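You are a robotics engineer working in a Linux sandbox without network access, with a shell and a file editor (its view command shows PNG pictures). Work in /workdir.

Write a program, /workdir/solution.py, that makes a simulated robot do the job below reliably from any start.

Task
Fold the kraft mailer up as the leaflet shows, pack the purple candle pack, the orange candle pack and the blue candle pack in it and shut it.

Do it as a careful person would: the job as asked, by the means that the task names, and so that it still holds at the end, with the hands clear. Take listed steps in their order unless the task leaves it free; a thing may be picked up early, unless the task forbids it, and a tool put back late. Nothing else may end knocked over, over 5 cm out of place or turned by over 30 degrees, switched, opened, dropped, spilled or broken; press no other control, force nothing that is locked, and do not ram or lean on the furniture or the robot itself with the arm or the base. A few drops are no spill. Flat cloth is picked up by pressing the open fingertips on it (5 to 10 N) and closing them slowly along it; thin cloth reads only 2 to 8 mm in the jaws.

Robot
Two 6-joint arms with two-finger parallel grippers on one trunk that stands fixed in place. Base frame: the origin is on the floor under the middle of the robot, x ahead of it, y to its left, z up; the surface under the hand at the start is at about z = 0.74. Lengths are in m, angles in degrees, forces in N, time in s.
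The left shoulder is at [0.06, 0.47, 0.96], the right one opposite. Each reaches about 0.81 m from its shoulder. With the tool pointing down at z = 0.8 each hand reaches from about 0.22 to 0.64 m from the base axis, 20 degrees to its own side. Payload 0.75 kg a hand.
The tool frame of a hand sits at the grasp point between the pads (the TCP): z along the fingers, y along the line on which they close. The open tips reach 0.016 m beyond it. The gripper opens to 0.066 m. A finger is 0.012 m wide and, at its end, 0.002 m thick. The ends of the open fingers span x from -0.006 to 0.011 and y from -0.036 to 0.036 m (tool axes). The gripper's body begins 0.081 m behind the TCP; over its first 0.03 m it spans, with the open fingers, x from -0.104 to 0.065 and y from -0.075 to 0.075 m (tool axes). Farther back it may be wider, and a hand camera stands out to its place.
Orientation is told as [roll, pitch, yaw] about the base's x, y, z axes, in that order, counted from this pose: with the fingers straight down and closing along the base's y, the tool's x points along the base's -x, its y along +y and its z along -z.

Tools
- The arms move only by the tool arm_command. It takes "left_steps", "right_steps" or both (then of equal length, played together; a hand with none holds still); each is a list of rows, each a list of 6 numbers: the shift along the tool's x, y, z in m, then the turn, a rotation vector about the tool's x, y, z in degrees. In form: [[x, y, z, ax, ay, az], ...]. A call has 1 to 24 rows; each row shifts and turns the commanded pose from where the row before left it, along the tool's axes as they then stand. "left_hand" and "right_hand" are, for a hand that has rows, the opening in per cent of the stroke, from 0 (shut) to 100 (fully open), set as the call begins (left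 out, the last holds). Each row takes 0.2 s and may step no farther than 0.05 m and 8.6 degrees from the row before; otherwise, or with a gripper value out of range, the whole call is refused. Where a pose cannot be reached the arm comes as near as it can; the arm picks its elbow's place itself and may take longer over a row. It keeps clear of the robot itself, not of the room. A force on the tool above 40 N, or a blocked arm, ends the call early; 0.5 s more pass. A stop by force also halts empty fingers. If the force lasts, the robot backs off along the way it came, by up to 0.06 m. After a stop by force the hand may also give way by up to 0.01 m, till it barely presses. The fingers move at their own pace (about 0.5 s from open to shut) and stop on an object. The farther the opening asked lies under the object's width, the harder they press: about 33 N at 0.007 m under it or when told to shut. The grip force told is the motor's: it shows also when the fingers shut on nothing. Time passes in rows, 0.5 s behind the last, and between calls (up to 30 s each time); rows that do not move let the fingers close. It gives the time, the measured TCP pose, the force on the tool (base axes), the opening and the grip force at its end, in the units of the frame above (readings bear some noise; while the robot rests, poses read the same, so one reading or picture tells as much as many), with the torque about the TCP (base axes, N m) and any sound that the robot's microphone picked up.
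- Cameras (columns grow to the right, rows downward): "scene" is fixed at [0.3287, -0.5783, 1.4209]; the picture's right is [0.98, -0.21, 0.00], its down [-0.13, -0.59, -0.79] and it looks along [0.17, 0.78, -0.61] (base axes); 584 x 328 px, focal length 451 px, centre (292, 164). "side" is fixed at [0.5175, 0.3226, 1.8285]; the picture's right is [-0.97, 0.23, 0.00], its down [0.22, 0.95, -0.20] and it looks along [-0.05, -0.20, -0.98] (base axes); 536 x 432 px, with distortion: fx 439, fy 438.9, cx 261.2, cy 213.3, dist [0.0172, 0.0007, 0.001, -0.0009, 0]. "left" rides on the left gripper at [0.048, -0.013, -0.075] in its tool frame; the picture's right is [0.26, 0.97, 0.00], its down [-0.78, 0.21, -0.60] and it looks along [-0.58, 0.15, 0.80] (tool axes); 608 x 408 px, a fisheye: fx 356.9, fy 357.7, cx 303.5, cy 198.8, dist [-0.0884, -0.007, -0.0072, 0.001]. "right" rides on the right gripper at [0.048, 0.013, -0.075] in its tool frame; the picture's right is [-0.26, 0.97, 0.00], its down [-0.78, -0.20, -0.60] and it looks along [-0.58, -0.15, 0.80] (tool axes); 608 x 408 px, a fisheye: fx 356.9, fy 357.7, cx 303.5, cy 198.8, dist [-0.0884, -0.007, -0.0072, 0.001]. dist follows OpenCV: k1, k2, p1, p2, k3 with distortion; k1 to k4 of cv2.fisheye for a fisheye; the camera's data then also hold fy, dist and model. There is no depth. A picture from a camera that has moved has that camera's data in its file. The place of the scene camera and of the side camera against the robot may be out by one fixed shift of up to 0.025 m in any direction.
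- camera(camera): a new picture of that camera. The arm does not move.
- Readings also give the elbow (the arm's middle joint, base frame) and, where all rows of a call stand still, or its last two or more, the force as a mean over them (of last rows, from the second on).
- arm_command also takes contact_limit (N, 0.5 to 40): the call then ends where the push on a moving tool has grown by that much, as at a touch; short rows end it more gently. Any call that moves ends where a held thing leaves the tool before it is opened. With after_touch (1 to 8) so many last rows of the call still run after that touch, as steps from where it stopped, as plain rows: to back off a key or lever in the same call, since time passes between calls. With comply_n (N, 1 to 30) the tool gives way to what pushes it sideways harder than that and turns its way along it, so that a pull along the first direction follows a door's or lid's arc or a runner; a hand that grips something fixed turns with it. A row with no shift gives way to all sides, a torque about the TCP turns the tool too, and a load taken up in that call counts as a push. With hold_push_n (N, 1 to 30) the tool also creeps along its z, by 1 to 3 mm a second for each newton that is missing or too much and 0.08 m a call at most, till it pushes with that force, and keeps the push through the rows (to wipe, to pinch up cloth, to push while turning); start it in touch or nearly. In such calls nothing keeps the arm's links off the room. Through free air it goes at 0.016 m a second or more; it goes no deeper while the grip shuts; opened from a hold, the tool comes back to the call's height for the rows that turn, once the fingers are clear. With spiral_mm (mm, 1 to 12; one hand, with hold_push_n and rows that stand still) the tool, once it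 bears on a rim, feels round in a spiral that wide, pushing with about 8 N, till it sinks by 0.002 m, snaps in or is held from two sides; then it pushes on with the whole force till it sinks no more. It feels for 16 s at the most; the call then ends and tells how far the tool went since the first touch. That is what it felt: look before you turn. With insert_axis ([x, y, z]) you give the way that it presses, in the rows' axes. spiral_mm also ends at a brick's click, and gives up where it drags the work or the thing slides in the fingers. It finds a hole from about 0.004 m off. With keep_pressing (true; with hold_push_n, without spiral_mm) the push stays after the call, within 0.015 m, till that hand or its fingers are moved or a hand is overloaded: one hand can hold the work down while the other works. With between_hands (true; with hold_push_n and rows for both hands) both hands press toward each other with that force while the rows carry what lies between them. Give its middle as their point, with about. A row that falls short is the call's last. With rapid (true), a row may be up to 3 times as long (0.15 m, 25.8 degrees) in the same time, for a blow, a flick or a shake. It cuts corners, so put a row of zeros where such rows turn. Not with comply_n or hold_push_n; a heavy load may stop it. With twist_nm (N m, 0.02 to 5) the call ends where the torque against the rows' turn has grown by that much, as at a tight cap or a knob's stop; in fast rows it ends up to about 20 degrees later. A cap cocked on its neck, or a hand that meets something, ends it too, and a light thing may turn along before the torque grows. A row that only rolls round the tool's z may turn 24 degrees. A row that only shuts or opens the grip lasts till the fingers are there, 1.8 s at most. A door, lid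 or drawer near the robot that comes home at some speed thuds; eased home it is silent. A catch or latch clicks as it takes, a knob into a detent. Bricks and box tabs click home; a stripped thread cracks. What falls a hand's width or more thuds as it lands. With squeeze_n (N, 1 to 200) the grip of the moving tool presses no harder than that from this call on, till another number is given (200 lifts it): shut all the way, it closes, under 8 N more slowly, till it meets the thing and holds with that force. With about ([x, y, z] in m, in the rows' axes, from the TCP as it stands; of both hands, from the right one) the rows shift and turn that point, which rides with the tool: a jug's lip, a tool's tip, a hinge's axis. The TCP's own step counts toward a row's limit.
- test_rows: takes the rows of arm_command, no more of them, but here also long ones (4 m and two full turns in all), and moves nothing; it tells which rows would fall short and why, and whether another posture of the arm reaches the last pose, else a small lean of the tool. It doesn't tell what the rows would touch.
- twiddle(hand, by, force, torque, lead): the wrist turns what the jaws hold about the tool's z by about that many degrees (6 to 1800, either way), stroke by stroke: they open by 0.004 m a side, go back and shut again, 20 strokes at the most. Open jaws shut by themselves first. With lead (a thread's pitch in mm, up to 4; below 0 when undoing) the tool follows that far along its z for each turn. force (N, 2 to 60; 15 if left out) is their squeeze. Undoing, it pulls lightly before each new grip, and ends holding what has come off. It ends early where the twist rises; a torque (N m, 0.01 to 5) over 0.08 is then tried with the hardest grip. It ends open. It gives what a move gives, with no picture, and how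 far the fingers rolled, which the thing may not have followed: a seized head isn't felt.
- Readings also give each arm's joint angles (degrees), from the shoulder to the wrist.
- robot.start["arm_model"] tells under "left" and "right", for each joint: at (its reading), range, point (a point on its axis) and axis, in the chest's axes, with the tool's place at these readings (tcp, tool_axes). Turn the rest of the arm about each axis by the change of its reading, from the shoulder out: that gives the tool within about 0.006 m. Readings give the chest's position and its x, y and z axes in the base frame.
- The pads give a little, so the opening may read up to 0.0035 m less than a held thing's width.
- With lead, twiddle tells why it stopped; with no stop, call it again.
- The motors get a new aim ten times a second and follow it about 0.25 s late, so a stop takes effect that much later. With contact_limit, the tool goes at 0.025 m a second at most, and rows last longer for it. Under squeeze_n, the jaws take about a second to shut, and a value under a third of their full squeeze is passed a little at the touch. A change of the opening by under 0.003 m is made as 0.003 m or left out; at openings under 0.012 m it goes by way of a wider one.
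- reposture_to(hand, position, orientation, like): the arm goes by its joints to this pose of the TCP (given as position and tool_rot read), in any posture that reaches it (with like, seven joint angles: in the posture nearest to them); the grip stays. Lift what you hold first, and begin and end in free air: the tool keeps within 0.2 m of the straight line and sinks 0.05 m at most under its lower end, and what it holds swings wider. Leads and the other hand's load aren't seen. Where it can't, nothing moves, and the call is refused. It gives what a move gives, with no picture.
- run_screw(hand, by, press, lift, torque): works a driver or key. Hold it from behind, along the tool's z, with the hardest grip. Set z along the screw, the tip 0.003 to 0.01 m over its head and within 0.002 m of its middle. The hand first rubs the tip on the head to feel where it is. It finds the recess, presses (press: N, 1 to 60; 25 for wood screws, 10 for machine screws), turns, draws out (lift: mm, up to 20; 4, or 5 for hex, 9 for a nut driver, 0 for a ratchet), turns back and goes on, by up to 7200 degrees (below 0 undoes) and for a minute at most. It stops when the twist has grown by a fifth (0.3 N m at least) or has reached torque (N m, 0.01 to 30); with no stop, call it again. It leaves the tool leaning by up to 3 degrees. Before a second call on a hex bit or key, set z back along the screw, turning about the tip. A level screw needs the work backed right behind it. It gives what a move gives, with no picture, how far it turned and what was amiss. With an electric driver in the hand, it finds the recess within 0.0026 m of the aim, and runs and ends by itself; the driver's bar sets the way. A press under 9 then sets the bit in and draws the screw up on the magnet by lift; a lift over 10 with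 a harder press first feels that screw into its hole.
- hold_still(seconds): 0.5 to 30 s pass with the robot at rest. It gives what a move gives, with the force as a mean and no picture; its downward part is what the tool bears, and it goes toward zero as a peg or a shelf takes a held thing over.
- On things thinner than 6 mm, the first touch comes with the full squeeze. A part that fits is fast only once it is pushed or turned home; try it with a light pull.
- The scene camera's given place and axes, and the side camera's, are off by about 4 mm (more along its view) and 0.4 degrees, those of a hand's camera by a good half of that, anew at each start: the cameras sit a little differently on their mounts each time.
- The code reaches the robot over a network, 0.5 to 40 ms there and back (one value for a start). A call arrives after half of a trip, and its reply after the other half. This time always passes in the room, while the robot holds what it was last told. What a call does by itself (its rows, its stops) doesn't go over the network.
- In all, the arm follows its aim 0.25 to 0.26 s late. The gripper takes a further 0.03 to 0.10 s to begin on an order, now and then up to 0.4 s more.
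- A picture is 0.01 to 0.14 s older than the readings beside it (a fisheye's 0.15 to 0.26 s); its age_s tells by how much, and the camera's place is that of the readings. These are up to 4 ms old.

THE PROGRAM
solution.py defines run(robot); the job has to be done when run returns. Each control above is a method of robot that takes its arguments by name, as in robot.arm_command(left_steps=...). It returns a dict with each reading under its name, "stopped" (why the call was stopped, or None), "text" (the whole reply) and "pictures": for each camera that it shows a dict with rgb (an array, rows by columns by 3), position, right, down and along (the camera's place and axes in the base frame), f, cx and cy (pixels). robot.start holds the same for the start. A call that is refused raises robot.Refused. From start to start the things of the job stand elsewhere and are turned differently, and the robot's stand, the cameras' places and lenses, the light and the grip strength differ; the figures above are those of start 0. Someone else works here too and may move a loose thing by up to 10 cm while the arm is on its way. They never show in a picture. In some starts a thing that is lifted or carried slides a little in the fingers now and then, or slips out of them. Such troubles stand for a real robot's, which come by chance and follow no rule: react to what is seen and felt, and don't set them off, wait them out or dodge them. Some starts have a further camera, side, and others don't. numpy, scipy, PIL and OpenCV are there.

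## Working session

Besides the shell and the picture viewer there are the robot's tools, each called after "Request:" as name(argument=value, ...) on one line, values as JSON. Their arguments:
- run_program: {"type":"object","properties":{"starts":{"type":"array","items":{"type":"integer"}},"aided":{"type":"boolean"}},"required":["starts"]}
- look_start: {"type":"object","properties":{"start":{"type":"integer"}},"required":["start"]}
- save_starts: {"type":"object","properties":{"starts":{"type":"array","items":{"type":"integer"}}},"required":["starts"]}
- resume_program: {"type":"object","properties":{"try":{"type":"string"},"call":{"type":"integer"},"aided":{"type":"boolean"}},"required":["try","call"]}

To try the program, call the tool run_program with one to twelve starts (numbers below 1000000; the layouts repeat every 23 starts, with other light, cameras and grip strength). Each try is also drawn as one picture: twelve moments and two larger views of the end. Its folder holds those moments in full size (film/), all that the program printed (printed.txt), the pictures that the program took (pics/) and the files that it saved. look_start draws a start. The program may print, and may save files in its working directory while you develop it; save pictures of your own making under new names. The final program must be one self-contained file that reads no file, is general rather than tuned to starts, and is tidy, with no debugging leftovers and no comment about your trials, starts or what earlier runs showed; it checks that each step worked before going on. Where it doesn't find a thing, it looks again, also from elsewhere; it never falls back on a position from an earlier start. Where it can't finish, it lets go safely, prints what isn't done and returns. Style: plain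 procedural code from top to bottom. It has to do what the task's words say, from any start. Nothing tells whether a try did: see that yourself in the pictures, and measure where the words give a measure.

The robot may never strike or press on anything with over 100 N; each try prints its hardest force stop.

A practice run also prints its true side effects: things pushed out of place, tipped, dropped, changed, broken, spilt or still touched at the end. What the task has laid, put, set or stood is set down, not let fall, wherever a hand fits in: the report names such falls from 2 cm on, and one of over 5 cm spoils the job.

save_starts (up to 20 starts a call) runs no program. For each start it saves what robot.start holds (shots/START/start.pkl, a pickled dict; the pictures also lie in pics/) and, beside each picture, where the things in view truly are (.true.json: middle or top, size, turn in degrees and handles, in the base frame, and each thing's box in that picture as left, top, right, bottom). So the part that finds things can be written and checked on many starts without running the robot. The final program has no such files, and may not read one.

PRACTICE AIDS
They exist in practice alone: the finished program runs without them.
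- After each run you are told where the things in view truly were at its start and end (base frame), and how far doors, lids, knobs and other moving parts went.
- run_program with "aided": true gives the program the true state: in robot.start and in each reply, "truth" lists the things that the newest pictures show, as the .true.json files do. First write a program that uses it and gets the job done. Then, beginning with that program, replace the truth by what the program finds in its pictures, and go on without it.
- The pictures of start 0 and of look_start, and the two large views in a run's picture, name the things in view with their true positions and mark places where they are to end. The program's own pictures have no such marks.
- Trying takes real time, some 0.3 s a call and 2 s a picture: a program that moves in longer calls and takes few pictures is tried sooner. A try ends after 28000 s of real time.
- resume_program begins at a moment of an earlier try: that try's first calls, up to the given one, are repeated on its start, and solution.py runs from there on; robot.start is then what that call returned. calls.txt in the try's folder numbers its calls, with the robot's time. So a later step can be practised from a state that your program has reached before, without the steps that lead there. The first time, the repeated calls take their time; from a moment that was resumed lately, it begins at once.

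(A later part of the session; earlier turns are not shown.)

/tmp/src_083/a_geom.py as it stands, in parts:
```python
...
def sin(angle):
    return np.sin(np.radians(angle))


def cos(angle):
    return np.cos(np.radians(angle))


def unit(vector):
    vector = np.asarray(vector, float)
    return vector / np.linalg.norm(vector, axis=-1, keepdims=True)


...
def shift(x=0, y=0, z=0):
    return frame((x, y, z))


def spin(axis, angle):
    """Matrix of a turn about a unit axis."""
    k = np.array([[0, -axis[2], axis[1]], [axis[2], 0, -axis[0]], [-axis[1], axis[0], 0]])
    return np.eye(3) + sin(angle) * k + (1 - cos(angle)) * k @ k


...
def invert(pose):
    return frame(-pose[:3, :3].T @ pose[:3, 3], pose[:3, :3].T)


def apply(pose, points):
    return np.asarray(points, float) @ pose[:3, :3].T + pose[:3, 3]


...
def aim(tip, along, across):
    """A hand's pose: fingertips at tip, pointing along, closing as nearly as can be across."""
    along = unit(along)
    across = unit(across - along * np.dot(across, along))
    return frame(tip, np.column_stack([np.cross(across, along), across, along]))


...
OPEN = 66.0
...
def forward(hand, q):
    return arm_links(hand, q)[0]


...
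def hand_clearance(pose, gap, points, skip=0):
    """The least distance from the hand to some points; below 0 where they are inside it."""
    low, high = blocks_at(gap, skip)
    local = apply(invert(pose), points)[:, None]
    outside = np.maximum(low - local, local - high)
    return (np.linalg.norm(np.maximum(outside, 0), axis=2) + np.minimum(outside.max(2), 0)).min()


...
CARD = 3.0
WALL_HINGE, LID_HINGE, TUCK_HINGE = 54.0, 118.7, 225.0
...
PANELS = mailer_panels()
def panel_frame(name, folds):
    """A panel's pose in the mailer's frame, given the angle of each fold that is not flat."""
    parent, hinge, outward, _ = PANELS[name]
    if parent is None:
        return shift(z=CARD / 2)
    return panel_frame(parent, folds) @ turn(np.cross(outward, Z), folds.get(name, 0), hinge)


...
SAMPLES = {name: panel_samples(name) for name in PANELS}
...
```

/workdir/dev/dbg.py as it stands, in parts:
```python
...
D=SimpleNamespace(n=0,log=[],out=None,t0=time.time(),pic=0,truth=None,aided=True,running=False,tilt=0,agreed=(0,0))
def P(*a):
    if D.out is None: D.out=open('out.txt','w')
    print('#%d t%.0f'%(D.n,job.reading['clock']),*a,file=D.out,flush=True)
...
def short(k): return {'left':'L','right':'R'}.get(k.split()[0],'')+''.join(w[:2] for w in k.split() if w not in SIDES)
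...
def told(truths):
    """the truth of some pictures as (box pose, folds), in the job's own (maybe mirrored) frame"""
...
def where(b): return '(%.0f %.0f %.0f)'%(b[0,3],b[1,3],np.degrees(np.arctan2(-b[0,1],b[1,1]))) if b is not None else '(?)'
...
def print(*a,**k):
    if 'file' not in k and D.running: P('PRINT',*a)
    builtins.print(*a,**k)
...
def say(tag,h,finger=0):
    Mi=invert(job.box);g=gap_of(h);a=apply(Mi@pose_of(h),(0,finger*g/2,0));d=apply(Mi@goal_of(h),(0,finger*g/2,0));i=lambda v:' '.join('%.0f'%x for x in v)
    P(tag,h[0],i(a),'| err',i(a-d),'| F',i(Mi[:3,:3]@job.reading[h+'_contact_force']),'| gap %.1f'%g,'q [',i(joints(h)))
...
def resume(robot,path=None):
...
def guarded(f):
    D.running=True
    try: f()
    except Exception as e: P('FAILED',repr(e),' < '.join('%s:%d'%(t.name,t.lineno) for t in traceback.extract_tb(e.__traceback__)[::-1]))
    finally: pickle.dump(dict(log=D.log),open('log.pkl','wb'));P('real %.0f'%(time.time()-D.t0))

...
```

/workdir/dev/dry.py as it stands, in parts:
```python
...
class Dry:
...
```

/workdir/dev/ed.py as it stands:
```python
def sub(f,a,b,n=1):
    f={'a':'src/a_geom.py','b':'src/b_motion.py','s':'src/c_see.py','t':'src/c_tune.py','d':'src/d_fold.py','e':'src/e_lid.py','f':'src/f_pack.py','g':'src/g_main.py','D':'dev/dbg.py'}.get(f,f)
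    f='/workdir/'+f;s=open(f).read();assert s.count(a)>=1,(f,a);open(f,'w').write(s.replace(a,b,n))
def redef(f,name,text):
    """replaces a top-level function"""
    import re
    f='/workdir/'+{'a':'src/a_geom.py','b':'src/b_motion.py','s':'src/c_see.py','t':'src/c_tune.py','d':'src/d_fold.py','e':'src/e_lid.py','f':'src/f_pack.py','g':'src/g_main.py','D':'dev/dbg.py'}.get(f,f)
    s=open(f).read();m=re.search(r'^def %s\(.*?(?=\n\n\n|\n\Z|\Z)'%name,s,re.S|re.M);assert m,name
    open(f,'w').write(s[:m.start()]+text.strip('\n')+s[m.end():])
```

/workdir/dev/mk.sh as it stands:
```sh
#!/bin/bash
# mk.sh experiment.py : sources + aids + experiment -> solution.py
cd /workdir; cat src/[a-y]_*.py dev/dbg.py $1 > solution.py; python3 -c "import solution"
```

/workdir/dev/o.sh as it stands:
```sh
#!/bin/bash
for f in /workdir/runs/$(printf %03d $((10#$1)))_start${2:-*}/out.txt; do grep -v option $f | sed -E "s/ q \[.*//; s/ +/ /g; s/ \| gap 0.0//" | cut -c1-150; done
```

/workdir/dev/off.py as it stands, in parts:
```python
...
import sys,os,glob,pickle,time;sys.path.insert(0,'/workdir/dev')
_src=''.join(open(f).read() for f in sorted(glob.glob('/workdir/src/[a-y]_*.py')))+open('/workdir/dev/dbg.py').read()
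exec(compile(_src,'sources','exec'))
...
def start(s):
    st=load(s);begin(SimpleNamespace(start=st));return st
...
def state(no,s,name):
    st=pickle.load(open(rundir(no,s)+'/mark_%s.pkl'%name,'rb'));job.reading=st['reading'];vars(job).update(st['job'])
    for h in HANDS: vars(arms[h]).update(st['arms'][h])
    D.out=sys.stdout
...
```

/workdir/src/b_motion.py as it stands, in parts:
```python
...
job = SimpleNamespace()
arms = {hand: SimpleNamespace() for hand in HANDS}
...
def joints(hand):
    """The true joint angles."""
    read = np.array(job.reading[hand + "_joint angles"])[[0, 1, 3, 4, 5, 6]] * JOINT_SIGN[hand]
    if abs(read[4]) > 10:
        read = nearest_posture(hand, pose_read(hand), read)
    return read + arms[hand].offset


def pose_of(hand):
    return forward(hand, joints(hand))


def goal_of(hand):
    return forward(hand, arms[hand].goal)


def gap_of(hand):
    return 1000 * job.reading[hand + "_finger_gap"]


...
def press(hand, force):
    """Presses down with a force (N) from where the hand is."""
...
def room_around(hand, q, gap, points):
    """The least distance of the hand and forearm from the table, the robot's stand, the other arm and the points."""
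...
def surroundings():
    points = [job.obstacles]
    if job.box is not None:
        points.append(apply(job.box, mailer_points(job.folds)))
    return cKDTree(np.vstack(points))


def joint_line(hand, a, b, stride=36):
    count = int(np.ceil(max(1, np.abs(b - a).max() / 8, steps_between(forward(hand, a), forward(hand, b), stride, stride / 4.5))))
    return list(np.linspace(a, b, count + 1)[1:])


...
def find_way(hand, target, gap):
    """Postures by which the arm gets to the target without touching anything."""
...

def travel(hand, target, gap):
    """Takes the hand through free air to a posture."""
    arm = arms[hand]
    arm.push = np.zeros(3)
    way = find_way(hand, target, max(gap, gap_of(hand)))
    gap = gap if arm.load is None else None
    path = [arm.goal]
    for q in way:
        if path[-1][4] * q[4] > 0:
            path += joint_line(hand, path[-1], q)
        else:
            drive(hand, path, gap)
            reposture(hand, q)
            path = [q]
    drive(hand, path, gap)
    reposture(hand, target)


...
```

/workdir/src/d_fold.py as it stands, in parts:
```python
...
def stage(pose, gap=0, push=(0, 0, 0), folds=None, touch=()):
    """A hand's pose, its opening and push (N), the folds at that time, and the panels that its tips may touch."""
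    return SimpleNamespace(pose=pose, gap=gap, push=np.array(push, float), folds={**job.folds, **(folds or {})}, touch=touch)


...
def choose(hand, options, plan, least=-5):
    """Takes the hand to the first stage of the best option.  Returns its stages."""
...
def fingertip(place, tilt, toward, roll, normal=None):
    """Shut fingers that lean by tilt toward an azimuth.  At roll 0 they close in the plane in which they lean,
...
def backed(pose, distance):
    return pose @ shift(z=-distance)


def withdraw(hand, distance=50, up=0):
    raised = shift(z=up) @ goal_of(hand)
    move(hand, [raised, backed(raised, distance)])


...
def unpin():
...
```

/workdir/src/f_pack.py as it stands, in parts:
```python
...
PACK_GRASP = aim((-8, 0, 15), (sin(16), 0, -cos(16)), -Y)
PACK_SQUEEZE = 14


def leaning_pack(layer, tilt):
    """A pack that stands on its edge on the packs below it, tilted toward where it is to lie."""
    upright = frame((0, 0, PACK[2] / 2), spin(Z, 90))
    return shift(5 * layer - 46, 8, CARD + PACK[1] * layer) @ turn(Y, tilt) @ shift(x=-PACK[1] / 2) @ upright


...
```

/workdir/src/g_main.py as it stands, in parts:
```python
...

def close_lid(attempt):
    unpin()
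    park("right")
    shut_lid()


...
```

```bash
cd /workdir && sed -n '1140,1172p' runs/086_start0/calls.txt; grep -n option runs/086_start0/out.txt | tail -24; sed -n '/^def watch/,/^def find_rack/p' src/c_tune.py
```

```text
1140 1605.6 s arm_command
1141 1607.4 s arm_command
1142 1610.3 s arm_command
1143 1611.1 s reposture_to
1144 1612.1 s hold_still
1145 1612.1 s camera
1146 1612.2 s camera
1147 1612.2 s camera
1148 1616.2 s arm_command
1149 1617.7 s arm_command
1150 1619.3 s arm_command
1151 1623.5 s arm_command
1152 1624.4 s reposture_to
1153 1626.5 s arm_command
1154 1630.5 s reposture_to
1155 1631.2 s arm_command
1156 1632.0 s reposture_to
1157 1633.0 s hold_still
1158 1633.0 s camera
1159 1633.0 s camera
1160 1633.1 s camera
1161 1633.1 s camera
1162 1640.8 s arm_command
1163 1641.6 s arm_command
1164 1642.3 s reposture_to
1165 1643.3 s hold_still
1166 1643.3 s camera
1167 1643.4 s camera
1168 1643.4 s camera
1169 1643.4 s camera
1170 1647.9 s arm_command
1171 1650.1 s arm_command
1172 1650.1 s camera
297:#1126 t1571   option (-55, 35, 1) card -5 arm 8
298:#1126 t1571   option (-55, 45, 1) card -5 arm 26
299:#1126 t1571   option (-55, 25, 1) card -5 arm -inf
300:#1126 t1571   option (-55, 25, -1) card -4 arm 2
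301:#1126 t1571   option (-10, 35, 1) card 1 arm -inf
302:#1126 t1571   option (-10, 35, -1) card 1 arm 21
303:#1126 t1571   option (-10, 25, 1) card 8 arm -inf
304:#1126 t1571   option (-10, 25, -1) card 8 arm -inf
310:#1152 t1624   option (-30, 35, 1) card 6 arm 8
311:#1152 t1624   option (-30, 35, -1) card 7 arm 8
312:#1152 t1624   option (-30, 25, 1) card 7 arm -inf
313:#1152 t1624   option (-30, 25, -1) card 8 arm -inf
315:#1161 t1633   option (-30, 35, 1) card 6 arm 6
316:#1161 t1633   option (-30, 35, -1) card 7 arm 6
317:#1161 t1633   option (-30, 25, 1) card 7 arm -inf
318:#1161 t1633   option (-30, 25, -1) card 8 arm -inf
325:#1196 t1679   option (-30, 35, 1) card 2 arm 29
326:#1196 t1679   option (-30, 35, -1) card 3 arm 28
327:#1196 t1679   option (-30, 25, 1) card 3 arm 23
328:#1196 t1679   option (-30, 25, -1) card 6 arm 23
335:#1228 t1720   option (-30, 35, 1) card -4 arm 15
336:#1228 t1720   option (-30, 35, -1) card 1 arm 35
337:#1228 t1720   option (-30, 25, 1) card 1 arm 32
338:#1228 t1720   option (-30, 25, -1) card 1 arm 32
def watch(hand, eyes, target):
    """Takes a hand to the first of some places from which it can see a target."""
    for eye in eyes:
        for q in sorted(view_postures(hand, [eye], target), key=lambda q: np.abs(q - arms[hand].goal).max() + 60 * (q[4] * arms[hand].goal[4] < 0)):
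            if np.abs(q - arms[hand].goal).max() < 3:
                return
            try:
                return travel(hand, q, OPEN)
            except Trouble:
                continue
    raise Trouble(f"the {hand} hand finds no place to look from")


def park(hand, choice=0):
    """Takes a hand out of the way, to where it sees the mailer."""
    watch(hand, job.box[:3, 3] + np.roll(VANTAGES[hand], -choice, 0), job.box[:3, 3] + 40 * Z)


def locate_mailer(views, doubts, span=120):
    """Updates the mailer's pose and the folds in doubt, each within its range of angles.  Tells whether the pictures fit."""
    loose = {name: 2.5 for name, angle in job.folds.items() if angle}
    stayed, moved = (SimpleNamespace(model=MAILER, pose=job.box, folds=dict(job.folds)) for _ in range(2))
    search(moved, views, span, range(-30, 31, 5), 10)
    scores = []
    for shape in (stayed, moved):
        fit(shape, views, {"pose": (10, 10, 4)}, (12, 8, 5))
        scores.append(agreement(shape, views)[0])
    mailer = moved if scores[1] > 1.1 * scores[0] + 10 else stayed
    for fold, (low, high) in doubts.items():
        scan(mailer, views, fold, low, high)
    fit(mailer, views, {"pose": (5, 5, 2), **loose, **dict.fromkeys(doubts, 6)}, (6, 4, 3))
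    count, share = agreement(mailer, views)
    if count < 50 or share < 0.65:
        return False
    job.box = mailer.pose
    job.folds.update({fold: mailer.folds[fold] for fold in doubts})
    return True


def cameras_on_mailer():
    return fixed_cameras() + ["left"] + ["right"] * (not job.pinned and arms["right"].load is None)


def look(doubts={}):
    """Finds the mailer's pose and the folds in doubt, from more than one place if need be."""
    views = []
    for choice in range(3):
        park("left", choice)
        if not job.pinned:
            park("right", choice)
        views += take_views(cameras_on_mailer())
        if locate_mailer(views, doubts, 120 + 60 * choice):
            return
    raise Trouble("the mailer does not look as it should")


def blot_mailer(view):
    """Takes the mailer out of a picture."""
    for name in PANELS:
        pose = invert(camera_pose(view)) @ job.box @ panel_frame(name, job.folds)
        hull = cv2.convexHull(project(view.picture, apply(pose, SAMPLES[name])).astype(np.int32))
        cv2.fillConvexPoly(view.brown, hull, np.nan)
        cv2.polylines(view.brown, [hull], True, np.nan, 5)


def locate_rack(views, pose, span):
    rack = SimpleNamespace(model=RACK, pose=pose, folds={})
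    for view in views:
        blot_mailer(view)
    search(rack, views, span, range(-90, 90, 5), 7, pose[:3, 3] + 5000 * Z)
    fit(rack, views, {"pose": (15, 15, 5)}, (10, 6, 4, 3))
    return rack


def find_rack():
```

```bash
cd /workdir && cat src/c_tune.py | sed -n '1,237p' | grep -n "^def " ; sed -n '/^def take_views/,/^def /p;/^def look(/,/^def find_rack/p' src/c_tune.py | head -90
```

```text
10:def fixed_cameras():
14:def looking(eye, target, roll):
19:def view_postures(hand, eyes, target, rolls=range(0, 360, 45)):
26:def match_blank(view, pose, span):
36:def find_blank():
49:def seat_camera(views):
67:def tour(hand, count):
89:def solve_calibration(views):
104:def calibrate():
133:def watch(hand, eyes, target):
146:def park(hand, choice=0):
151:def locate_mailer(views, doubts, span=120):
172:def cameras_on_mailer():
176:def look(doubts={}):
189:def blot_mailer(view):
198:def locate_rack(views, pose, span):
207:def find_rack():
223:def rack_still_there():
233:def station(usual, clear):
def look(doubts={}):
    """Finds the mailer's pose and the folds in doubt, from more than one place if need be."""
    views = []
    for choice in range(3):
        park("left", choice)
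        if not job.pinned:
            park("right", choice)
        views += take_views(cameras_on_mailer())
        if locate_mailer(views, doubts, 120 + 60 * choice):
            return
    raise Trouble("the mailer does not look as it should")


def blot_mailer(view):
    """Takes the mailer out of a picture."""
    for name in PANELS:
        pose = invert(camera_pose(view)) @ job.box @ panel_frame(name, job.folds)
        hull = cv2.convexHull(project(view.picture, apply(pose, SAMPLES[name])).astype(np.int32))
        cv2.fillConvexPoly(view.brown, hull, np.nan)
        cv2.polylines(view.brown, [hull], True, np.nan, 5)


def locate_rack(views, pose, span):
    rack = SimpleNamespace(model=RACK, pose=pose, folds={})
    for view in views:
        blot_mailer(view)
    search(rack, views, span, range(-90, 90, 5), 7, pose[:3, 3] + 5000 * Z)
    fit(rack, views, {"pose": (15, 15, 5)}, (10, 6, 4, 3))
    return rack


def find_rack():
```

```bash
cd /workdir && cat > dev/e34.py <<'E'

def allfolds(tag,cams=('side','scene','right')):
    trs=[]
    views=[]
    for c in cams:
        if c in job.robot.start['pictures']:
            trs.append(job.robot.camera(camera=c).get('truth'));views.append(dict(name=c,call=D.pic))
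    box,f=told(trs);D.log.append(dict(tag=tag,views=views))
    ps=' '.join('(%.0f %.0f %.0f)'%tuple(apply(invert(box),1000*np.array(t['centre']))) for t in D.packs) if box is not None else ''
    P('[%d]'%(len(D.log)-1),tag,where(box),'TILT%d'%D.tilt if D.tilt>1 else '',' '.join('%s=%.0f'%(short(k),f[k]) for k in ('back','front','lid','tuck','left wing','right wing') if k in f),ps)
def run(robot):
    resume(robot)
    global play,drive,reposture
    _play,_drive,_rep=play,drive,reposture
    def drv(hand,path,*a,**k):
        for i in range(0,len(path),6):
            _drive(hand,path[i:i+6],*a[:2],**k) if len(a)<3 or a[2] is None else _drive(hand,path[i:i+6],a[0],a[1],a[2][i:i+6])
            say('d',hand);allfolds('drive '+hand,('side',))
    def rep(hand,*a):
        _rep(hand,*a);say('r',hand);allfolds('rep '+hand,('side',))
    def slow(hand,stages,*a):
        global drive,reposture
        drive,reposture=_drive,_rep
        for at in stages:
            _play(hand,[at],*a);say('st li%d tu%d'%(at.folds['lid'],at.folds['tuck']),'left');allfolds('st',('side','right','left'))
    drive,reposture,play=drv,rep,slow
    guarded(lambda: close_lid(0))
E
dev/mk.sh dev/e34.py
```

```text
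(no output)
```

Request:
resume_program(try="086_start0", call=1147, aided=true)

```text
start 0: the program crashed; ended at 1608 s after 0 calls; force stops 0; side effects: mailer right side is still touched; order pack0 is still touched; picture: runs/087_start0/film.png
truly, at the start (base frame, m): kraft mailer middle [0.428, 0.267, 0.741], turned -56.0 degrees; candle pack middle [0.304, -0.091, 0.787], turned -89.0 degrees; kraft mailer inside top [0.431, 0.269, 0.743], turned -56.0 degrees; candle pack middle [0.368, -0.09, 0.787], turned -89.0 degrees; candle pack middle [0.432, -0.089, 0.787], turned -89.0 degrees; kraft mailer front wall middle [0.356, 0.218, 0.741], turned to 0.0 degrees (shut 90.0, open 0.0); kraft mailer left front ear middle [0.288, 0.322, 0.741], turned to -0.0 degrees (shut 90.0, open 0.0); kraft mailer right front ear middle [0.427, 0.117, 0.741], turned to -0.0 degrees (shut 90.0, open 0.0); kraft mailer left outer wall middle [0.352, 0.379, 0.741], turned to -0.0 degrees (shut 90.0, open 0.0); kraft mailer right outer wall middle [0.504, 0.154, 0.741], turned to -0.0 degrees (shut 90.0, open 0.0); kraft mailer back wall middle [0.5, 0.315, 0.741], turned to -0.0 degrees (shut 90.0, open 0.0); kraft mailer left wall top middle [0.332, 0.409, 0.741], turned to 0.0 degrees (shut 90.0, open 0.0); order rack middle [0.368, -0.09, 0.756], turned -89.0 degrees; kraft mailer right wall top middle [0.524, 0.124, 0.741], turned to 0.0 degrees (shut 90.0, open 0.0); kraft mailer left back ear middle [0.429, 0.417, 0.741], turned to 0.0 degrees (shut 90.0, open 0.0); kraft mailer right back ear middle [0.568, 0.212, 0.741], turned to 0.0 degrees (shut 90.0, open 0.0)
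truly, at the end (base frame, m): kraft mailer middle [0.408, 0.204, 0.741], turned -111.0 degrees; candle pack middle [0.381, 0.139, 0.751], turned -179.0 degrees; kraft mailer inside top [0.411, 0.203, 0.743], turned -111.0 degrees; candle pack middle [0.397, 0.136, 0.768], turned -175.0 degrees; candle pack middle [0.403, 0.132, 0.784], turned -174.0 degrees; kraft mailer right outer wall middle [0.36, 0.077, 0.741], turned to -0.0 degrees (shut 90.0, open 0.0); kraft mailer right front ear middle [0.284, 0.118, 0.742], turned to 1.1 degrees (shut 90.0, open 0.0); kraft mailer right wall top middle [0.347, 0.043, 0.742], turned to 0.1 degrees (shut 90.0, open 0.0); kraft mailer right inner wall middle [0.335, 0.01, 0.742], turned to 0.0 degrees (shut 90.0, open 0.0); kraft mailer right back ear middle [0.444, 0.058, 0.742], turned to 1.1 degrees (shut 90.0, open 0.0); kraft mailer front wall middle [0.327, 0.234, 0.742], turned to 0.1 degrees (shut 90.0, open 0.0); kraft mailer back wall middle [0.489, 0.174, 0.742], turned to -0.0 degrees (shut 90.0, open 0.0); kraft mailer right lid wing middle [0.527, 0.035, 0.742], turned to 1.2 degrees (shut 90.0, open 0.0); order rack middle [0.366, -0.097, 0.756], turned -90.0 degrees; kraft mailer left front ear middle [0.371, 0.35, 0.742], turned to 0.2 degrees (shut 90.0, open 0.0); kraft mailer left outer wall middle [0.455, 0.331, 0.742], turned to -0.0 degrees (shut 90.0, open 0.0)
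truly, parts that move: kraft mailer front wall turns from 90 (shut) to 0 (open) degrees: 0 at the start, 0 to 0.1 on the way, 0.1 at the end; kraft mailer left front ear turns from 90 (shut) to 0 (open) degrees: -0 at the start, -0 to 0.4 on the way, 0.2 at the end; kraft mailer right front ear turns from 90 (shut) to 0 (open) degrees: -0 at the start, -0 to 1.4 on the way, 1.1 at the end; kraft mailer left outer wall turns from 90 (shut) to 0 (open) degrees: -0 at the start, -0 to -0 on the way, -0 at the end; kraft mailer right outer wall turns from 90 (shut) to 0 (open) degrees: -0 at the start, -0 to 0.1 on the way, -0 at the end; kraft mailer back wall turns from 90 (shut) to 0 (open) degrees: -0 at the start, -0.1 to -0 on the way, -0 at the end; kraft mailer left wall top turns from 90 (shut) to 0 (open) degrees: 0 at the start, 0 to 0 on the way, -0 at the end; kraft mailer right wall top turns from 90 (shut) to 0 (open) degrees: 0 at the start, 0 to 0.1 on the way, 0.1 at the end
Traceback (most recent call last):
  File "solution.py", line 2216, in run
    resume(robot)
    ~~~~~~^^^^^^^
  File "solution.py", line 2116, in resume
    else: raise Exception('no mark')
          ^^^^^^^^^^^^^^^^^^^^^^^^^^
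Exception: no mark
```

```bash
cd /workdir; ls runs/087_start0; head -5 runs/087_start0/calls.txt; diff <(cut -d' ' -f1-8 runs/087_start0/calls.txt) <(head -1147 runs/086_start0/calls.txt) | head -12
```

```text
calls.txt
film
film.png
pics
printed.txt
solution.py
1 0.8 s reposture_to
2 1.5 s reposture_to
3 2.5 s hold_still
4 2.5 s camera
5 5.6 s arm_command
20c20
< 20 22.4 s reposture_to
---
> 20 22.5 s reposture_to
22,23c22,23
< 22 24.3 s reposture_to
< 23 25.3 s hold_still
---
> 22 24.4 s reposture_to
> 23 25.4 s hold_still
25,30c25,30
< 25 28.7 s arm_command
```

```bash
cd /workdir && cat dev/d.sh; ls dev; sed -n 1,80p dev/dry.py
```

```text
#!/bin/bash
# d.sh "start seed" ... : dry runs, two at a time, with a digest
export OMP_NUM_THREADS=1 OPENBLAS_NUM_THREADS=1; cd /workdir
printf '%s\n' "$@" | xargs -P2 -I{} sh -c 'python3 dev/dry.py {} > "/tmp/dry/{}.txt" 2>&1'
for a in "$@"; do echo "== $a: $(grep -c drag_blank "/tmp/dry/$a.txt") drags; $(grep 'room pack' "/tmp/dry/$a.txt" | cut -d' ' -f8- | tr '\n' ';') $(tail -2 "/tmp/dry/$a.txt" | head -1)"; grep -E "PRINT|FAILED|Error" "/tmp/dry/$a.txt" | uniq -f2 | cut -c1-170; done
__pycache__
c1.py
c2.py
c3.py
c4.py
cam.py
chk.py
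d.sh
dbg.py
dry.py
e1.py
e10.py
e11.py
e12.py
e13.py
e14.py
e15.py
e16.py
e17.py
e18.py
e19.py
e2.py
e20.py
e21.py
e22.py
e23.py
e24.py
e25.py
e26.py
e27.py
e28.py
e29.py
e3.py
e30.py
e31.py
e32.py
e33.py
e34.py
e4.py
e5.py
e6.py
e7.py
e8.py
e9.py
ed.py
ev.py
f1.py
lib.py
mk.sh
mont.py
o.sh
off.py
ops1.py
ops2.py
ops3.py
ops4.py
ops5.py
opt.py
ov.py
packs.py
s1.py
s2.py
s3.py
s4.py
s5.py
s6.py
s7.py
s8.py
s9.py
see.py
t1.py
t2.py
t3.py
t4.py
t5.py
t6.py
t7.py
t8.py
t9.py
tab.py
variant.txt
vis.py
"""dry run of the planning: dry.py START SEED"""
import sys,os,shutil;sys.path.insert(0,'/workdir/dev');import off;from off import *
s=int(sys.argv[1]);seed=int(sys.argv[2]) if len(sys.argv)>2 else 0;rng=np.random.default_rng(seed+100*s);N=float(seed>0)
d='/tmp/dry/%d_%d'%(s,seed);shutil.rmtree(d,ignore_errors=True);os.makedirs(d);os.chdir(d)
class Dry:
    Refused=KeyError
    def __init__(s,st): s.start=load(st);s.start.pop('truth',0)
    def reply(s,dt):
        r=dict(job.reading);r.pop('pictures',0);r['clock']=r['clock']+dt;r['stopped']=None;r['text']=''
        for h in HANDS:
            q=arms[h].goal;p=forward(h,q)@frame(-TIP)
            r[h+'_position']=p[:3,3]/1000;r[h+'_tool_rot']=Rotation.from_matrix(p[:3,:3]@DOWN).as_euler('xyz',degrees=True);r[h+'_joint angles']=np.insert(q*JOINT_SIGN[h],2,0)
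            r[h+'_contact_force']=-arms[h].push/.8
        return r
    def arm_command(s,**k):
        n=len(k.get('left_steps') or k.get('right_steps'));r=s.reply(.5+.2*n)
        for h in HANDS:
            if h+'_hand' in k: r[h+'_finger_gap']=max(.016 if k.get('squeeze_n')==PACK_SQUEEZE else .005,k[h+'_hand']*.00066)
            for row in k.get(h+'_steps',[]): assert np.linalg.norm(row[:3])<=.05 and np.linalg.norm(row[3:])<=8.6,row
        return r
    def reposture_to(s,hand,like,**k): return s.reply(3)
    def hold_still(s,seconds): return s.reply(seconds)
def calibrate(): job.box=true_box(s);park('left');park('right')
def locate_rack(views,pose,span):
    return SimpleNamespace(pose=true_rack(s))
TYPICAL={'swing_front_wall':{'front':51,EAR:27},'swing_back_wall':{"back":76,"lid":1,WING:-2},'raise_edge':{},'sweep_back_ear':{}}
def locate_mailer(views,doubts,*a):
    if doubts or D.moved:
        job.box=job.box@frame((*rng.normal(0,2.5*N,2),0),spin(Z,rng.normal(0,N)));D.moved=False
    for k in doubts: job.folds[k]+=rng.normal(0,1.5*N)
    return True
D.moved=False
def after(name,f):
    g=getattr(off,name)
    def w(*a,**k):
        t0=time.time();r=g(*a,**k);f(*a);D.moved=True;P(name,where(job.box),'%.0fs'%(time.time()-t0));return r
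    setattr(off,name,w)
def dragged(by,askew): job.box=turn(Z,-np.clip(askew,-12,12)*min(1,np.linalg.norm(by)/170),apply(job.box,(0,20,0)))@job.box
after('drag_blank',dragged)
after('swing_front_wall',lambda:job.folds.update({'front':51,EAR:27}))
after('swing_back_wall',lambda:job.folds.update({"back":76,"lid":1,WING:-2}))
after('crease_wall',lambda end,*a:job.folds.update({end:92 if end=='back' else 87}))
for n in 'pin clamp_front raise_edge sweep_back_ear pinch_front_ear right_wall roll_side press_side carry_mailer twist_flap pinch_wing take_pack lay_pack shut_lid'.split(): after(n,lambda *a:0)
_best=best_option
def best_option(hand,options,plan,least):
    options=list(options);D.seen=[]
    try:
        r=_best(hand,options,plan,least);P('   room',*['%s:%.0f/%.0f'%x for x in D.seen if np.isfinite(x[2])][-1:]);return r
    except Trouble:
        try: survey(hand,options,plan)
        except Trouble: pass
        raise Exception('no room')
off.best_option=best_option;off.note_option=lambda o,a,b:P('   room pack %.0f %.0f'%(a,b)) if o=='pack' else D.seen.append((o,a,b));off.say=lambda *a:0
off.rack_still_there=lambda:True;off.true_packs=lambda *a:0;off.calibrate=calibrate;off.locate_rack=locate_rack;off.locate_mailer=locate_mailer;off.take_views=lambda n:[0];off.agreement=lambda *a:(99,1);off.find_rack=off._find_rack
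for extra in sys.argv[3:]: exec(extra,vars(off))
launch(Dry(s));guarded(off.do_job);print(open(d+'/out.txt').read())
```

```bash
cd /workdir && cat > dev/way.py <<'E'
import sys;sys.path.insert(0,'/workdir/dev');import off;from off import *
src=open('/workdir/dev/dry.py').read();s=int(sys.argv[2])
exec(src[src.index('class Dry'):src.index('def calibrate')])
state(int(sys.argv[1]),s,'tuck');job.robot=Dry(s);off.note_option=lambda *a:0
_drive,_rep=drive,reposture
def show(tag,hand,q):
    pose=forward(hand,q);b=invert(job.box)@pose
    w={n:hand_clearance(b,OPEN,apply(panel_frame(n,job.folds),SAMPLES[n])) for n in PANELS};n=min(w,key=w.get)
    print(tag,hand,'tip',b[:3,3].round(),'z',b[:3,2].round(1),'q',q.round(),'%s %.0f'%(n,w[n]),'room %.0f'%room_around(hand,q,OPEN,surroundings()))
def drv(hand,path,*a,**k):
    for q in path[::2]: show('d',hand,q)
    _drive(hand,path,*a,**k)
def rep(hand,q,*a):
    if np.abs(q-arms[hand].goal).max()>1:
        for p in np.linspace(arms[hand].goal,q,12): show('R',hand,p)
    _rep(hand,q,*a)
off.drive,off.reposture=drv,rep
def stop(): raise SystemExit
off.still_there=stop
close_lid(0)
E
OMP_NUM_THREADS=1 python3 dev/way.py 86 0
```

```text
d right tip [ 26. -53.  52.] z [-0.8  0.  -0.5] q [  57.   52.   76.   93.   23. -110.] right wing -2 room -2
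d right tip [ 26. -53.  52.] z [-0.8  0.  -0.5] q [  57.   52.   76.   93.   23. -110.] right wing -2 room -2
d right tip [ 26. -53.  52.] z [-0.8  0.  -0.5] q [  57.   52.   76.   93.   23. -110.] right wing -2 room -2
d right tip [ 26. -53.  52.] z [-0.8  0.  -0.5] q [  57.   52.   76.   93.   23. -110.] right wing -2 room -2
d right tip [ 26. -53.  64.] z [-0.8  0.  -0.5] q [  57.   50.   77.   91.   23. -108.] right wing -5 room -5
d right tip [ 59. -53.  86.] z [-0.8  0.  -0.5] q [  55.   43.   87.   95.   25. -114.] right wing -0 room -0
d right tip [ 76. -53.  97.] z [-0.8  0.  -0.5] q [  54.   40.   91.   96.   26. -116.] right wing 7 room 7
d right tip [ 79. -66. 127.] z [-0.8 -0.1 -0.6] q [  54.   36.   90.   81.   31. -103.] right wing 20 room 20
d right tip [ 92. -73. 150.] z [-0.8 -0.1 -0.6] q [ 53.  32.  88.  65.  36. -90.] right wing 33 room 33
d right tip [113. -71. 167.] z [-0.7 -0.1 -0.7] q [ 53.  29.  87.  49.  40. -77.] right wing 44 room 44
d right tip [140. -56. 183.] z [-0.6 -0.1 -0.8] q [ 52.  25.  85.  33.  45. -64.] tuck 59 room 59
d right tip [174. -30. 202.] z [-0.5  0.  -0.9] q [ 52.  22.  84.  18.  50. -51.] tuck 79 room 79
d left tip [-135.  -28.  209.] z [ 0.5  0.5 -0.7] q [-13. -15. 139. 118. -31.  29.] tuck 56 room 56
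R left tip [-135.  -28.  209.] z [ 0.5  0.5 -0.7] q [-13. -15. 139. 118. -31.  29.] tuck 56 room 56
R left tip [-157.   66.  254.] z [ 0.4  0.7 -0.5] q [-13.  -8. 129. 102. -17.  31.] tuck 89 room 89
R left tip [-195.  137.  285.] z [ 0.2  0.9 -0.5] q [-13.  -2. 119.  87.  -4.  33.] tuck 88 room 88
R left tip [-236.  183.  295.] z [-0.   0.9 -0.4] q [-13.   5. 109.  72.  10.  35.] tuck 105 room 100
R left tip [-268.  207.  283.] z [-0.2  0.8 -0.5] q [-13.  12.  99.  57.  23.  37.] tuck 135 room 100
R left tip [-281.  213.  254.] z [-0.3  0.7 -0.7] q [-14.  18.  89.  42.  37.  39.] tuck 155 room 100
R left tip [-268.  206.  218.] z [-0.3  0.5 -0.8] q [-14.  25.  79.  27.  51.  41.] lid 139 room 100
R left tip [-232.  192.  186.] z [-0.1  0.3 -0.9] q [-14.  31.  69.  12.  64.  43.] lid 116 room 100
R left tip [-180.  171.  168.] z [ 0.1  0.1 -1. ] q [-14.  38.  59.  -3.  78.  45.] lid 94 room 94
R left tip [-125.  147.  169.] z [ 0.3 -0.1 -0.9] q [-14.  44.  49. -18.  91.  47.] lid 55 room 55
R left tip [-80. 118. 187.] z [ 0.5 -0.3 -0.8] q [-15.  51.  39. -34. 105.  49.] tuck 40 room 40
R left tip [-56.  87. 216.] z [ 0.6 -0.5 -0.6] q [-15.  57.  29. -49. 118.  52.] tuck 45 room 45
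d left tip [-56.  87. 216.] z [ 0.6 -0.5 -0.6] q [-15.  57.  29. -49. 118.  52.] tuck 45 room 45
```

```bash
cd /workdir && cat dev/ed.py; cat > /tmp/p1.py <<'E'
import sys;sys.path.insert(0,'/workdir/dev')
from ed import *
redef('b','travel','''def travel(hand, target, gap):
    """Takes the hand through free air to a posture.  The short way past a straight wrist is gone by the joints."""
    arm = arms[hand]
    arm.push = np.zeros(3)
    way = [arm.goal] + find_way(hand, target, max(gap, gap_of(hand)))
    gap = gap if arm.load is None else None
    path = [arm.goal]
    for a, b in zip(way, way[1:]):
        line = joint_line(hand, a, b)
        if a[4] * b[4] < 0:
            drive(hand, path + [q for q in line if q[4] * np.sign(a[4]) > 12], gap)
            path, line = [], [q for q in line[:-1] if q[4] * np.sign(b[4]) > 12] + [b]
            reposture(hand, line[0])
        path += line
    drive(hand, path, gap)
    reposture(hand, target)
''')
redef('e','shut_lid','''def stop_front():
    """Sets the right fingertips against the front wall, so that the mailer cannot slide away from under the lid."""
    def plan(x, tilt, toward, roll):
        spot = fingertip((x, 2 - WALL_HINGE, 32), tilt, toward, roll, -Y)
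        near = shift(y=-16) @ spot
        return [stage(backed(near, 45)), stage(near)] + [stage(spot, folds=folds, touch=("front",)) for folds in ({}, {"lid": 60, "tuck": 110})]

    stages = choose("right", product((0, 20), (50, 44, 56), (-35, -45, -25), (270, 0, 180)), plan)
    job.pinned, arms["right"].clamping = True, False
    play("right", stages[1:2], 12)
    play("right", stages[2:3], 4)
    say("stop", "right")


def shut_lid(tucked=116):
    """Folds the tuck flap in with one finger and the lid down with the other till the flap is inside, and presses the lid home."""
    lid, now = job.folds["lid"], job.folds["tuck"]

    def plan(x, lean, side):
        def at(lid, tuck, on_tuck, on_lid=58, gap=None, finger=0, tilt=None, push=0):
            folds = {**job.folds, "lid": lid, "tuck": tuck}
            behind = apply(panel_frame("lid", folds), (x, TUCK_HINGE - on_lid, -CARD / 2))
            ahead = apply(panel_frame("tuck", folds), (x, TUCK_HINGE + on_tuck, -CARD / 2))
            across = unit(ahead - behind) if tilt is None else np.array([0, -cos(tilt), sin(tilt)])
            gap = np.linalg.norm(ahead - behind) if gap is None else gap
            middle = ((behind + ahead) / 2, ahead - across * gap / 2, behind + across * gap / 2)[finger]
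            pose = aim(middle, spin(across, lean) @ np.cross(across, -X), side * across)
            return stage(pose, gap, (0, 0, -push), {"lid": lid, "tuck": max(tuck, now)}, ("lid", "tuck"))

        def sweeping(angle, tuck, tilt, push):
            angle = max(angle, min(lid, 110 - 0.6 * tuck))
            clear_of_lid = 180 - job.folds["back"] - angle - np.degrees(np.arcsin((44 * sin(tuck) + 2) / OPEN))
            return at(angle, tuck, 44, gap=OPEN, finger=1, tilt=min(tilt, clear_of_lid), push=push * (angle > lid + 5))

        sweep = [sweeping(*step) for step in ((0, now - 15, 42, 0), (6, now + 10, 42, 2), (14, max(80, now + 15), 40, 4), (20, 100, 36, 5), (24, tucked, 30, 5))]
        carry = [at(max(sweep[-1].folds["lid"], angle), tuck, on_tuck, push=6) for angle, tuck, on_tuck in (
            (26, tucked, 44), (34, tucked, 42), (42, tucked, 40), (50, tucked, 38), (58, tucked, 36), (64, tucked - 3, 35), (68, 106, 33))]
        home = [at(angle, 100, 0, on_lid, OPEN, -1, tilt, 6)
                for angle, on_lid, tilt in ((70, 56, -8), (74, 54, 12), (82, 48, 16), (90, 44, 12))]
        return [stage(backed(sweep[0].pose, 45), OPEN)] + sweep + carry + home

    stages = choose("left", product((-30,), (35, 45, 25), (1, -1)), plan)
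    play("left", stages[1:4], 8)
    play("left", stages[4:6], 6)
    allfolds("swept")
    play("left", stages[6:9], 6)
    allfolds("carried 42")
    play("left", stages[9:12], 6)
    allfolds("carried 64")
    play("left", stages[12:], 6)
    press("left", 15)
    allfolds("home")
    if pose_of("left")[2, 3] - goal_of("left")[2, 3] > 5:
        press("left", 26)
        allfolds("harder")
    withdraw("left", 60, 15)
    job.folds.update({"lid": 90, "tuck": 90})
    unpin()
''')
redef('g','close_lid','''def close_lid(attempt):
    unpin()
    stop_front()
    shut_lid()
''')
sub('f','shift(5 * layer - 46, 8,','shift(PACK_FEET[layer], 8,')
sub('f','PACK_SQUEEZE = 14\n','PACK_SQUEEZE = 14\nPACK_FEET = (-46, -34, -34)\n')
open('/workdir/dev/dbg.py','a').write('''
def allfolds(tag,cams=('side','scene')):
    say(tag,'left')
    if not D.aided: return
    trs=[];views=[]
    for c in cams:
        if c in job.robot.start['pictures']:
            trs.append(job.robot.camera(camera=c).get('truth'));views.append(dict(name=c,call=D.pic))
    box,f=told(trs);D.log.append(dict(tag=tag,views=views))
    P('[%d]'%(len(D.log)-1),'~',where(box),'TILT%d'%D.tilt if D.tilt>1 else '',' '.join('%s=%.0f'%(short(k),f[k]) for k in ('back','front','lid','tuck','left wing','right wing') if k in f))
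''')
E
python3 /tmp/p1.py; cat > /tmp/t.py <<'E'
import sys;sys.path.insert(0,'/workdir/dev');import off;from off import *
src=open('/workdir/dev/dry.py').read();s=int(sys.argv[2])
exec(src[src.index('class Dry'):src.index('def calibrate')])
state(int(sys.argv[1]),s,'tuck');job.robot=Dry(s);off.still_there=lambda:True;D.aided=False;off.say=lambda *a:0
for e in sys.argv[3:]: exec(e)
close_lid(0)
E
OMP_NUM_THREADS=1 python3 /tmp/t.py 86 0;OMP_NUM_THREADS=1 python3 /tmp/t.py 86 14 'job.folds.update(lid=31,tuck=77)'; OMP_NUM_THREADS=1 python3 /tmp/t.py 86 5 'job.folds.update(lid=51,tuck=62)'
```

```text
def sub(f,a,b,n=1):
    f={'a':'src/a_geom.py','b':'src/b_motion.py','s':'src/c_see.py','t':'src/c_tune.py','d':'src/d_fold.py','e':'src/e_lid.py','f':'src/f_pack.py','g':'src/g_main.py','D':'dev/dbg.py'}.get(f,f)
    f='/workdir/'+f;s=open(f).read();assert s.count(a)>=1,(f,a);open(f,'w').write(s.replace(a,b,n))
def redef(f,name,text):
    """replaces a top-level function"""
    import re
    f='/workdir/'+{'a':'src/a_geom.py','b':'src/b_motion.py','s':'src/c_see.py','t':'src/c_tune.py','d':'src/d_fold.py','e':'src/e_lid.py','f':'src/f_pack.py','g':'src/g_main.py','D':'dev/dbg.py'}.get(f,f)
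    s=open(f).read();m=re.search(r'^def %s\(.*?(?=\n\n\n|\n\Z|\Z)'%name,s,re.S|re.M);assert m,name
    open(f,'w').write(s[:m.start()]+text.strip('\n')+s[m.end():])
#0 t1617   option (0, 50, -35, 270) card -4 arm 10
#0 t1617   option (0, 50, -35, 0) card 2 arm 11
#0 t1617   option (0, 50, -45, 270) card 4 arm -inf
#0 t1617   option (0, 50, -45, 0) card 5 arm -inf
#0 t1617   option (0, 50, -45, 180) card 7 arm -inf
#0 t1617   option (0, 44, -45, 0) card 2 arm 3
#0 t1617   option (0, 44, -45, 180) card 4 arm -inf
#0 t1617   option (0, 56, -35, 0) card 3 arm 5
#0 t1617   option (0, 56, -45, 270) card 6 arm -inf
#0 t1617   option (0, 56, -45, 0) card 6 arm -inf
#0 t1617   option (0, 56, -45, 180) card 8 arm -inf
#0 t1617   option (20, 50, -35, 180) card 4 arm -inf
#0 t1617   option (20, 50, -45, 270) card 5 arm -inf
#0 t1617   option (20, 50, -45, 0) card 5 arm -inf
#0 t1617   option (20, 50, -45, 180) card 6 arm -inf
#0 t1617   option (20, 44, -45, 270) card 4 arm 10
#0 t1617   option (20, 44, -45, 180) card 5 arm -inf
#0 t1617   option (20, 56, -35, 180) card 7 arm -inf
#0 t1617   option (20, 56, -45, 270) card 5 arm -inf
#0 t1617   option (20, 56, -45, 0) card 6 arm -inf
#0 t1617   option (20, 56, -45, 180) card 8 arm -inf
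#0 t1628   option (-30, 35, 1) card 6 arm 8
#0 t1628   option (-30, 35, -1) card 7 arm 8
#0 t1628   option (-30, 25, 1) card 7 arm -inf
#0 t1628   option (-30, 25, -1) card 8 arm -inf
#0 t1448   option (0, 50, -35, 270) card -4 arm 9
#0 t1448   option (0, 50, -35, 0) card -0 arm 8
#0 t1448   option (0, 50, -45, 270) card 4 arm -inf
#0 t1448   option (0, 50, -45, 0) card 4 arm -inf
#0 t1448   option (0, 50, -45, 180) card 7 arm -inf
#0 t1448   option (0, 44, -45, 270) card 0 arm 10
#0 t1448   option (0, 44, -45, 180) card 2 arm -inf
#0 t1448   option (0, 56, -35, 270) card 0 arm -inf
#0 t1448   option (0, 56, -35, 0) card 3 arm 4
#0 t1448   option (0, 56, -45, 270) card 6 arm -inf
#0 t1448   option (0, 56, -45, 0) card 6 arm -inf
#0 t1448   option (0, 56, -45, 180) card 8 arm -inf
#0 t1448   option (20, 50, -35, 180) card 4 arm -inf
#0 t1448   option (20, 50, -45, 270) card 5 arm -inf
#0 t1448   option (20, 50, -45, 0) card 4 arm -inf
#0 t1448   option (20, 50, -45, 180) card 6 arm -inf
#0 t1448   option (20, 44, -45, 270) card 4 arm 10
#0 t1448   option (20, 56, -35, 180) card 7 arm -inf
#0 t1448   option (20, 56, -45, 270) card 5 arm -inf
#0 t1448   option (20, 56, -45, 0) card 6 arm -inf
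#0 t1448   option (20, 56, -45, 180) card 8 arm -inf
#0 t1459   option (-30, 35, 1) card 6 arm 9
#0 t1459   option (-30, 35, -1) card 7 arm 21
#0 t1459   option (-30, 25, 1) card 7 arm -inf
#0 t1459   option (-30, 25, -1) card 8 arm 9
#0 t1641   option (0, 50, -45, 0) card -3 arm -inf
#0 t1641   option (0, 44, -45, 0) card -4 arm 3
#0 t1641   option (0, 56, -35, 270) card 0 arm 8
#0 t1641   option (0, 56, -45, 270) card 5 arm -inf
#0 t1641   option (0, 56, -45, 180) card 2 arm -inf
#0 t1641   option (20, 56, -35, 270) card 3 arm 6
#0 t1641   option (20, 56, -45, 270) card 5 arm -inf
#0 t1652   option (-30, 35, 1) card 6 arm 36
#0 t1652   option (-30, 35, -1) card 7 arm 40
#0 t1652   option (-30, 25, 1) card 7 arm 24
#0 t1652   option (-30, 25, -1) card 8 arm 26
```

```bash
cd /workdir && cat > /tmp/p2.py <<'E'
import sys;sys.path.insert(0,'/workdir/dev')
from ed import *
sub('e','''            return at(angle, tuck, 44, gap=OPEN, finger=1, tilt=min(tilt, clear_of_lid), push=push * (angle > lid + 5))''',
'''            closing = angle > lid + 5
            return at(angle, tuck, 44, gap=OPEN, finger=1, tilt=min(tilt, clear_of_lid + 8 * closing), push=push * closing)''')
sub('e','product((0, 20), (50, 44, 56), (-35, -45, -25), (270, 0, 180))','product((0, 20), (50, 44, 56), (-35, -45), (270, 0))')
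E
python3 /tmp/p2.py; for s in 5 9 14 18; do echo "== $s"; dev/o.sh 86 $s | grep -B5 -A2 "PRINT" | grep -v "held thing"; done | cut -c1-170
```

```text
== 5
#467 t608 [34] ~held (389 240 -93) ba=149 li=-4 Lbaea=-33 Rbaea=-33 Rwi=-18
#475 t619 [35] LOOK (396 238 -93) d(0 -1 1) E(1 1 -0) 460 0.96 ba=86/88 Lbaea=-12 Rbaea=-14/-15 Rwi*=0/-6 2s
#481 t630 [36] look (395 239 -93) d(-1 -1 -0) E(-0 1 -0) 416 0.94 Rwi*=0/-6 
#485 t639 creased l -83 6 32 | err -1 -4 -3 | F 0 2 18
#487 t648 [37] ~held (388 240 -93) ba=152 li=-4 Lbaea=-45 Rbaea=-45 Rwi=-24
#488 t651 PRINT Trouble with creasing the back wall: the left arm cannot follow a move.
#502 t671 [38] LOOK (395 238 -93) d(1 1 0) E(0 0 -0) 665 0.95 ba=90/91 Lbaea=-22/-23 Rbaea=-19/-23 Rwi*=0/-11 3s
#510 t683 [39] look (395 238 -93) d(0 -0 -0) E(-0 0 -0) 577 0.97 Rwi*=0/-11 
#512 t688 pin r 140 2 5 | err -0 2 -0 | F 6 -3 28
#512 t688 PRINT Trouble with creasing the front wall: the left hand finds no room to work.
#523 t706 [40] LOOK (396 237 -93) d(1 1 0) E(-0 0 0) 662 0.95 fr=52/51 Lfrea=26/27 Rfrea=-0/0 Rwi*=0/-11 3s
#532 t717 [41] look (395 237 -93) d(-0 -0 -0) E(-1 1 0) 536 0.98 Rwi*=0/-11 
== 9
#371 t532 [28] ~held (392 242 -94) ba=147 li=-6 Lbaea=-26 Rbaea=-26 Rwi=-12
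#378 t544 [29] LOOK (396 245 -94) d(0 -2 1) E(1 1 0) 297 0.99 ba=86/87 Lbaea=-9 Rbaea=-13/-12 1s
#383 t554 [30] look (395 245 -94) d(-0 -1 -0) E(-0 1 0) 238 0.97 
#387 t562 creased l -84 8 33 | err -2 -3 -2 | F 1 8 18
#389 t572 [31] ~held (391 243 -94) ba=151 li=-7 Lbaea=-39 Rbaea=-39 Rwi=-18
#390 t575 PRINT Trouble with creasing the back wall: the left arm cannot follow a move.
#403 t594 [32] LOOK (394 245 -93) d(-0 -1 1) E(0 1 -0) 496 0.96 ba=89/89 Lbaea=-16/-19 Rbaea=-17/-19 Rwi*=0/-6 2s
#410 t606 [33] look (394 245 -93) d(0 0 0) E(0 1 -0) 418 0.97 Rwi*=0/-6 
--
#647 t998 [65] ~shut (385 163 85) Lfrea=90 Lbaea=90 Lwi=-6 Lou=90 Lto=69 Lin=111
#650 t1000 !! arm_command None ['heard: click, click']
#650 t1002 dragged l -99 -5 17 | err 1 1 1 | F 3 -4 13 | gap 9.7
#651 t1002 [66] ~dragged (384 163 85) Lfrea=90 Lbaea=90 Lou=90 Lto=80 Lin=100
#660 t1014 [67] look FAILED (391 165 85) d(0 0 -0) E(3 1 0) 46 0.65 Lwi*=0/-6 Lto*=90/80 Lin*=90/99 
#660 t1014 PRINT Trouble with rolling a side over: the mailer is not where it was.
#673 t1032 [68] LOOK FAILED (391 165 85) d(0 0 -0) E(2 -0 0) 276 0.59 Lwi*=0/-6 Lou=90/90 Lto=90/80 Lin=90/99 Rwi*=-5/1 3s
#681 t1042 [69] LOOK (390 165 85) d(0 1 0) E(1 -0 0) 679 0.69 Lwi*=0/-6 Lou=90/90 Lto=88/80 Lin=92/99 Rwi*=-5/1 7s
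--
#715 t1106 pinched l -62 48 128 | err -0 2 1 | F -0 -3 -4 | gap 10.6
#722 t1114 [73] LOOK (392 163 86) d(1 0 -1) E(1 -1 -0) 184 0.97 li=0/0 Lwi=93/96 Rwi*=-5/1 1s
#722 t1114 MARK wing
#734 t1137 [74] look (402 193 88) d(-31 -9 -2) E(1 0 -0) 345 0.92 Lto*=92/80 Lin*=88/99 
#734 t1137 PRINT Trouble with turning the mailer round: the mailer has moved.
#746 t1151 [75] look (402 193 88) d(-0 -0 0) E(1 0 -0) 457 0.90 Lto*=92/80 Lin*=88/99 Rwi*=-5/1 
#754 t1159 [76] look (403 192 88) d(0 -0 -0) E(1 0 -0) 321 0.85 Lto*=92/80 Lin*=88/99 
== 14
#881 t1297 [95] look (402 160 -95) d(1 -3 -1) E(1 -0 0) 478 0.91 Lwi*=10/0 
#881 t1297 MARK placed2
#887 t1303 [96] look (401 159 -95) d(1 -0 0) E(1 -1 0) 267 0.94 Lwi*=10/0 
#893 t1312 clamp r 27 -57 51 | err -0 -1 -0 | F -7 4 29 | gap 2.4
#900 t1319 [97] look FAILED (401 159 -95) d(0 0 -0) E(2 -2 0) 57 0.53 Lwi*=10/0 
#900 t1319 PRINT Trouble with folding a wing: the mailer is not where it was.
#912 t1336 [98] LOOK (401 160 -94) d(-1 -1 0) E(1 0 -0) 497 0.94 li=-1/-1 Lwi=-2/0 2s
#918 t1343 [99] look (401 159 -94) d(1 0 0) E(1 -1 -0) 279 0.91 
== 18
#519 t756 [46] look (406 235 -99) d(-0 1 -0) E(-1 1 1) 670 0.91 Lto*=90/80 Lin*=90/99 
#523 t762 pressed l -73 -10 64 | err 1 -1 -1 | F 0 -2 18
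#530 t769 [47] LOOK (406 236 -99) d(-1 -0 0) E(-1 4 1) 681 0.88 Lou=89 Lto=91 Lin=89/86 3s
#530 t769 MARK side
#544 t790 [48] look (418 251 -102) d(-16 10 -3) E(1 2 1) 728 0.97 
#544 t790 PRINT Trouble with turning the mailer round: the mailer has moved.
#555 t801 [49] look (417 251 -102) d(-0 -1 0) E(-0 2 1) 836 0.96 
#564 t810 [50] look (418 250 -102) d(0 1 -0) E(1 2 1) 700 0.95 
--
#867 t1244 [85] look (373 113 -88) d(-0 1 -0) E(2 1 1) 694 0.95 
#877 t1259 [86] rack (355 -106 -84) (355 -110 96) 114 1.00
#885 t1267 rack still True 283 0.97
#889 t1274 gripped r 220 39 62 | err -1 -0 -0 | F 0 -1 2 | gap 16.0
#891 t1276 lifted r 221 38 132 | err 0 -1 -0 | F -0 -0 -6 | gap 16.0
#893 t1283 PRINT Trouble with packing a candle pack: the right arm cannot change its posture: it found no way there; nothing moved.
#901 t1289 [87] look (372 113 -88) d(-0 -0 -0) E(2 1 1) 437 0.97 
#911 t1299 [88] look (372 113 -88) d(0 -0 0) E(2 1 1) 377 0.97 
```

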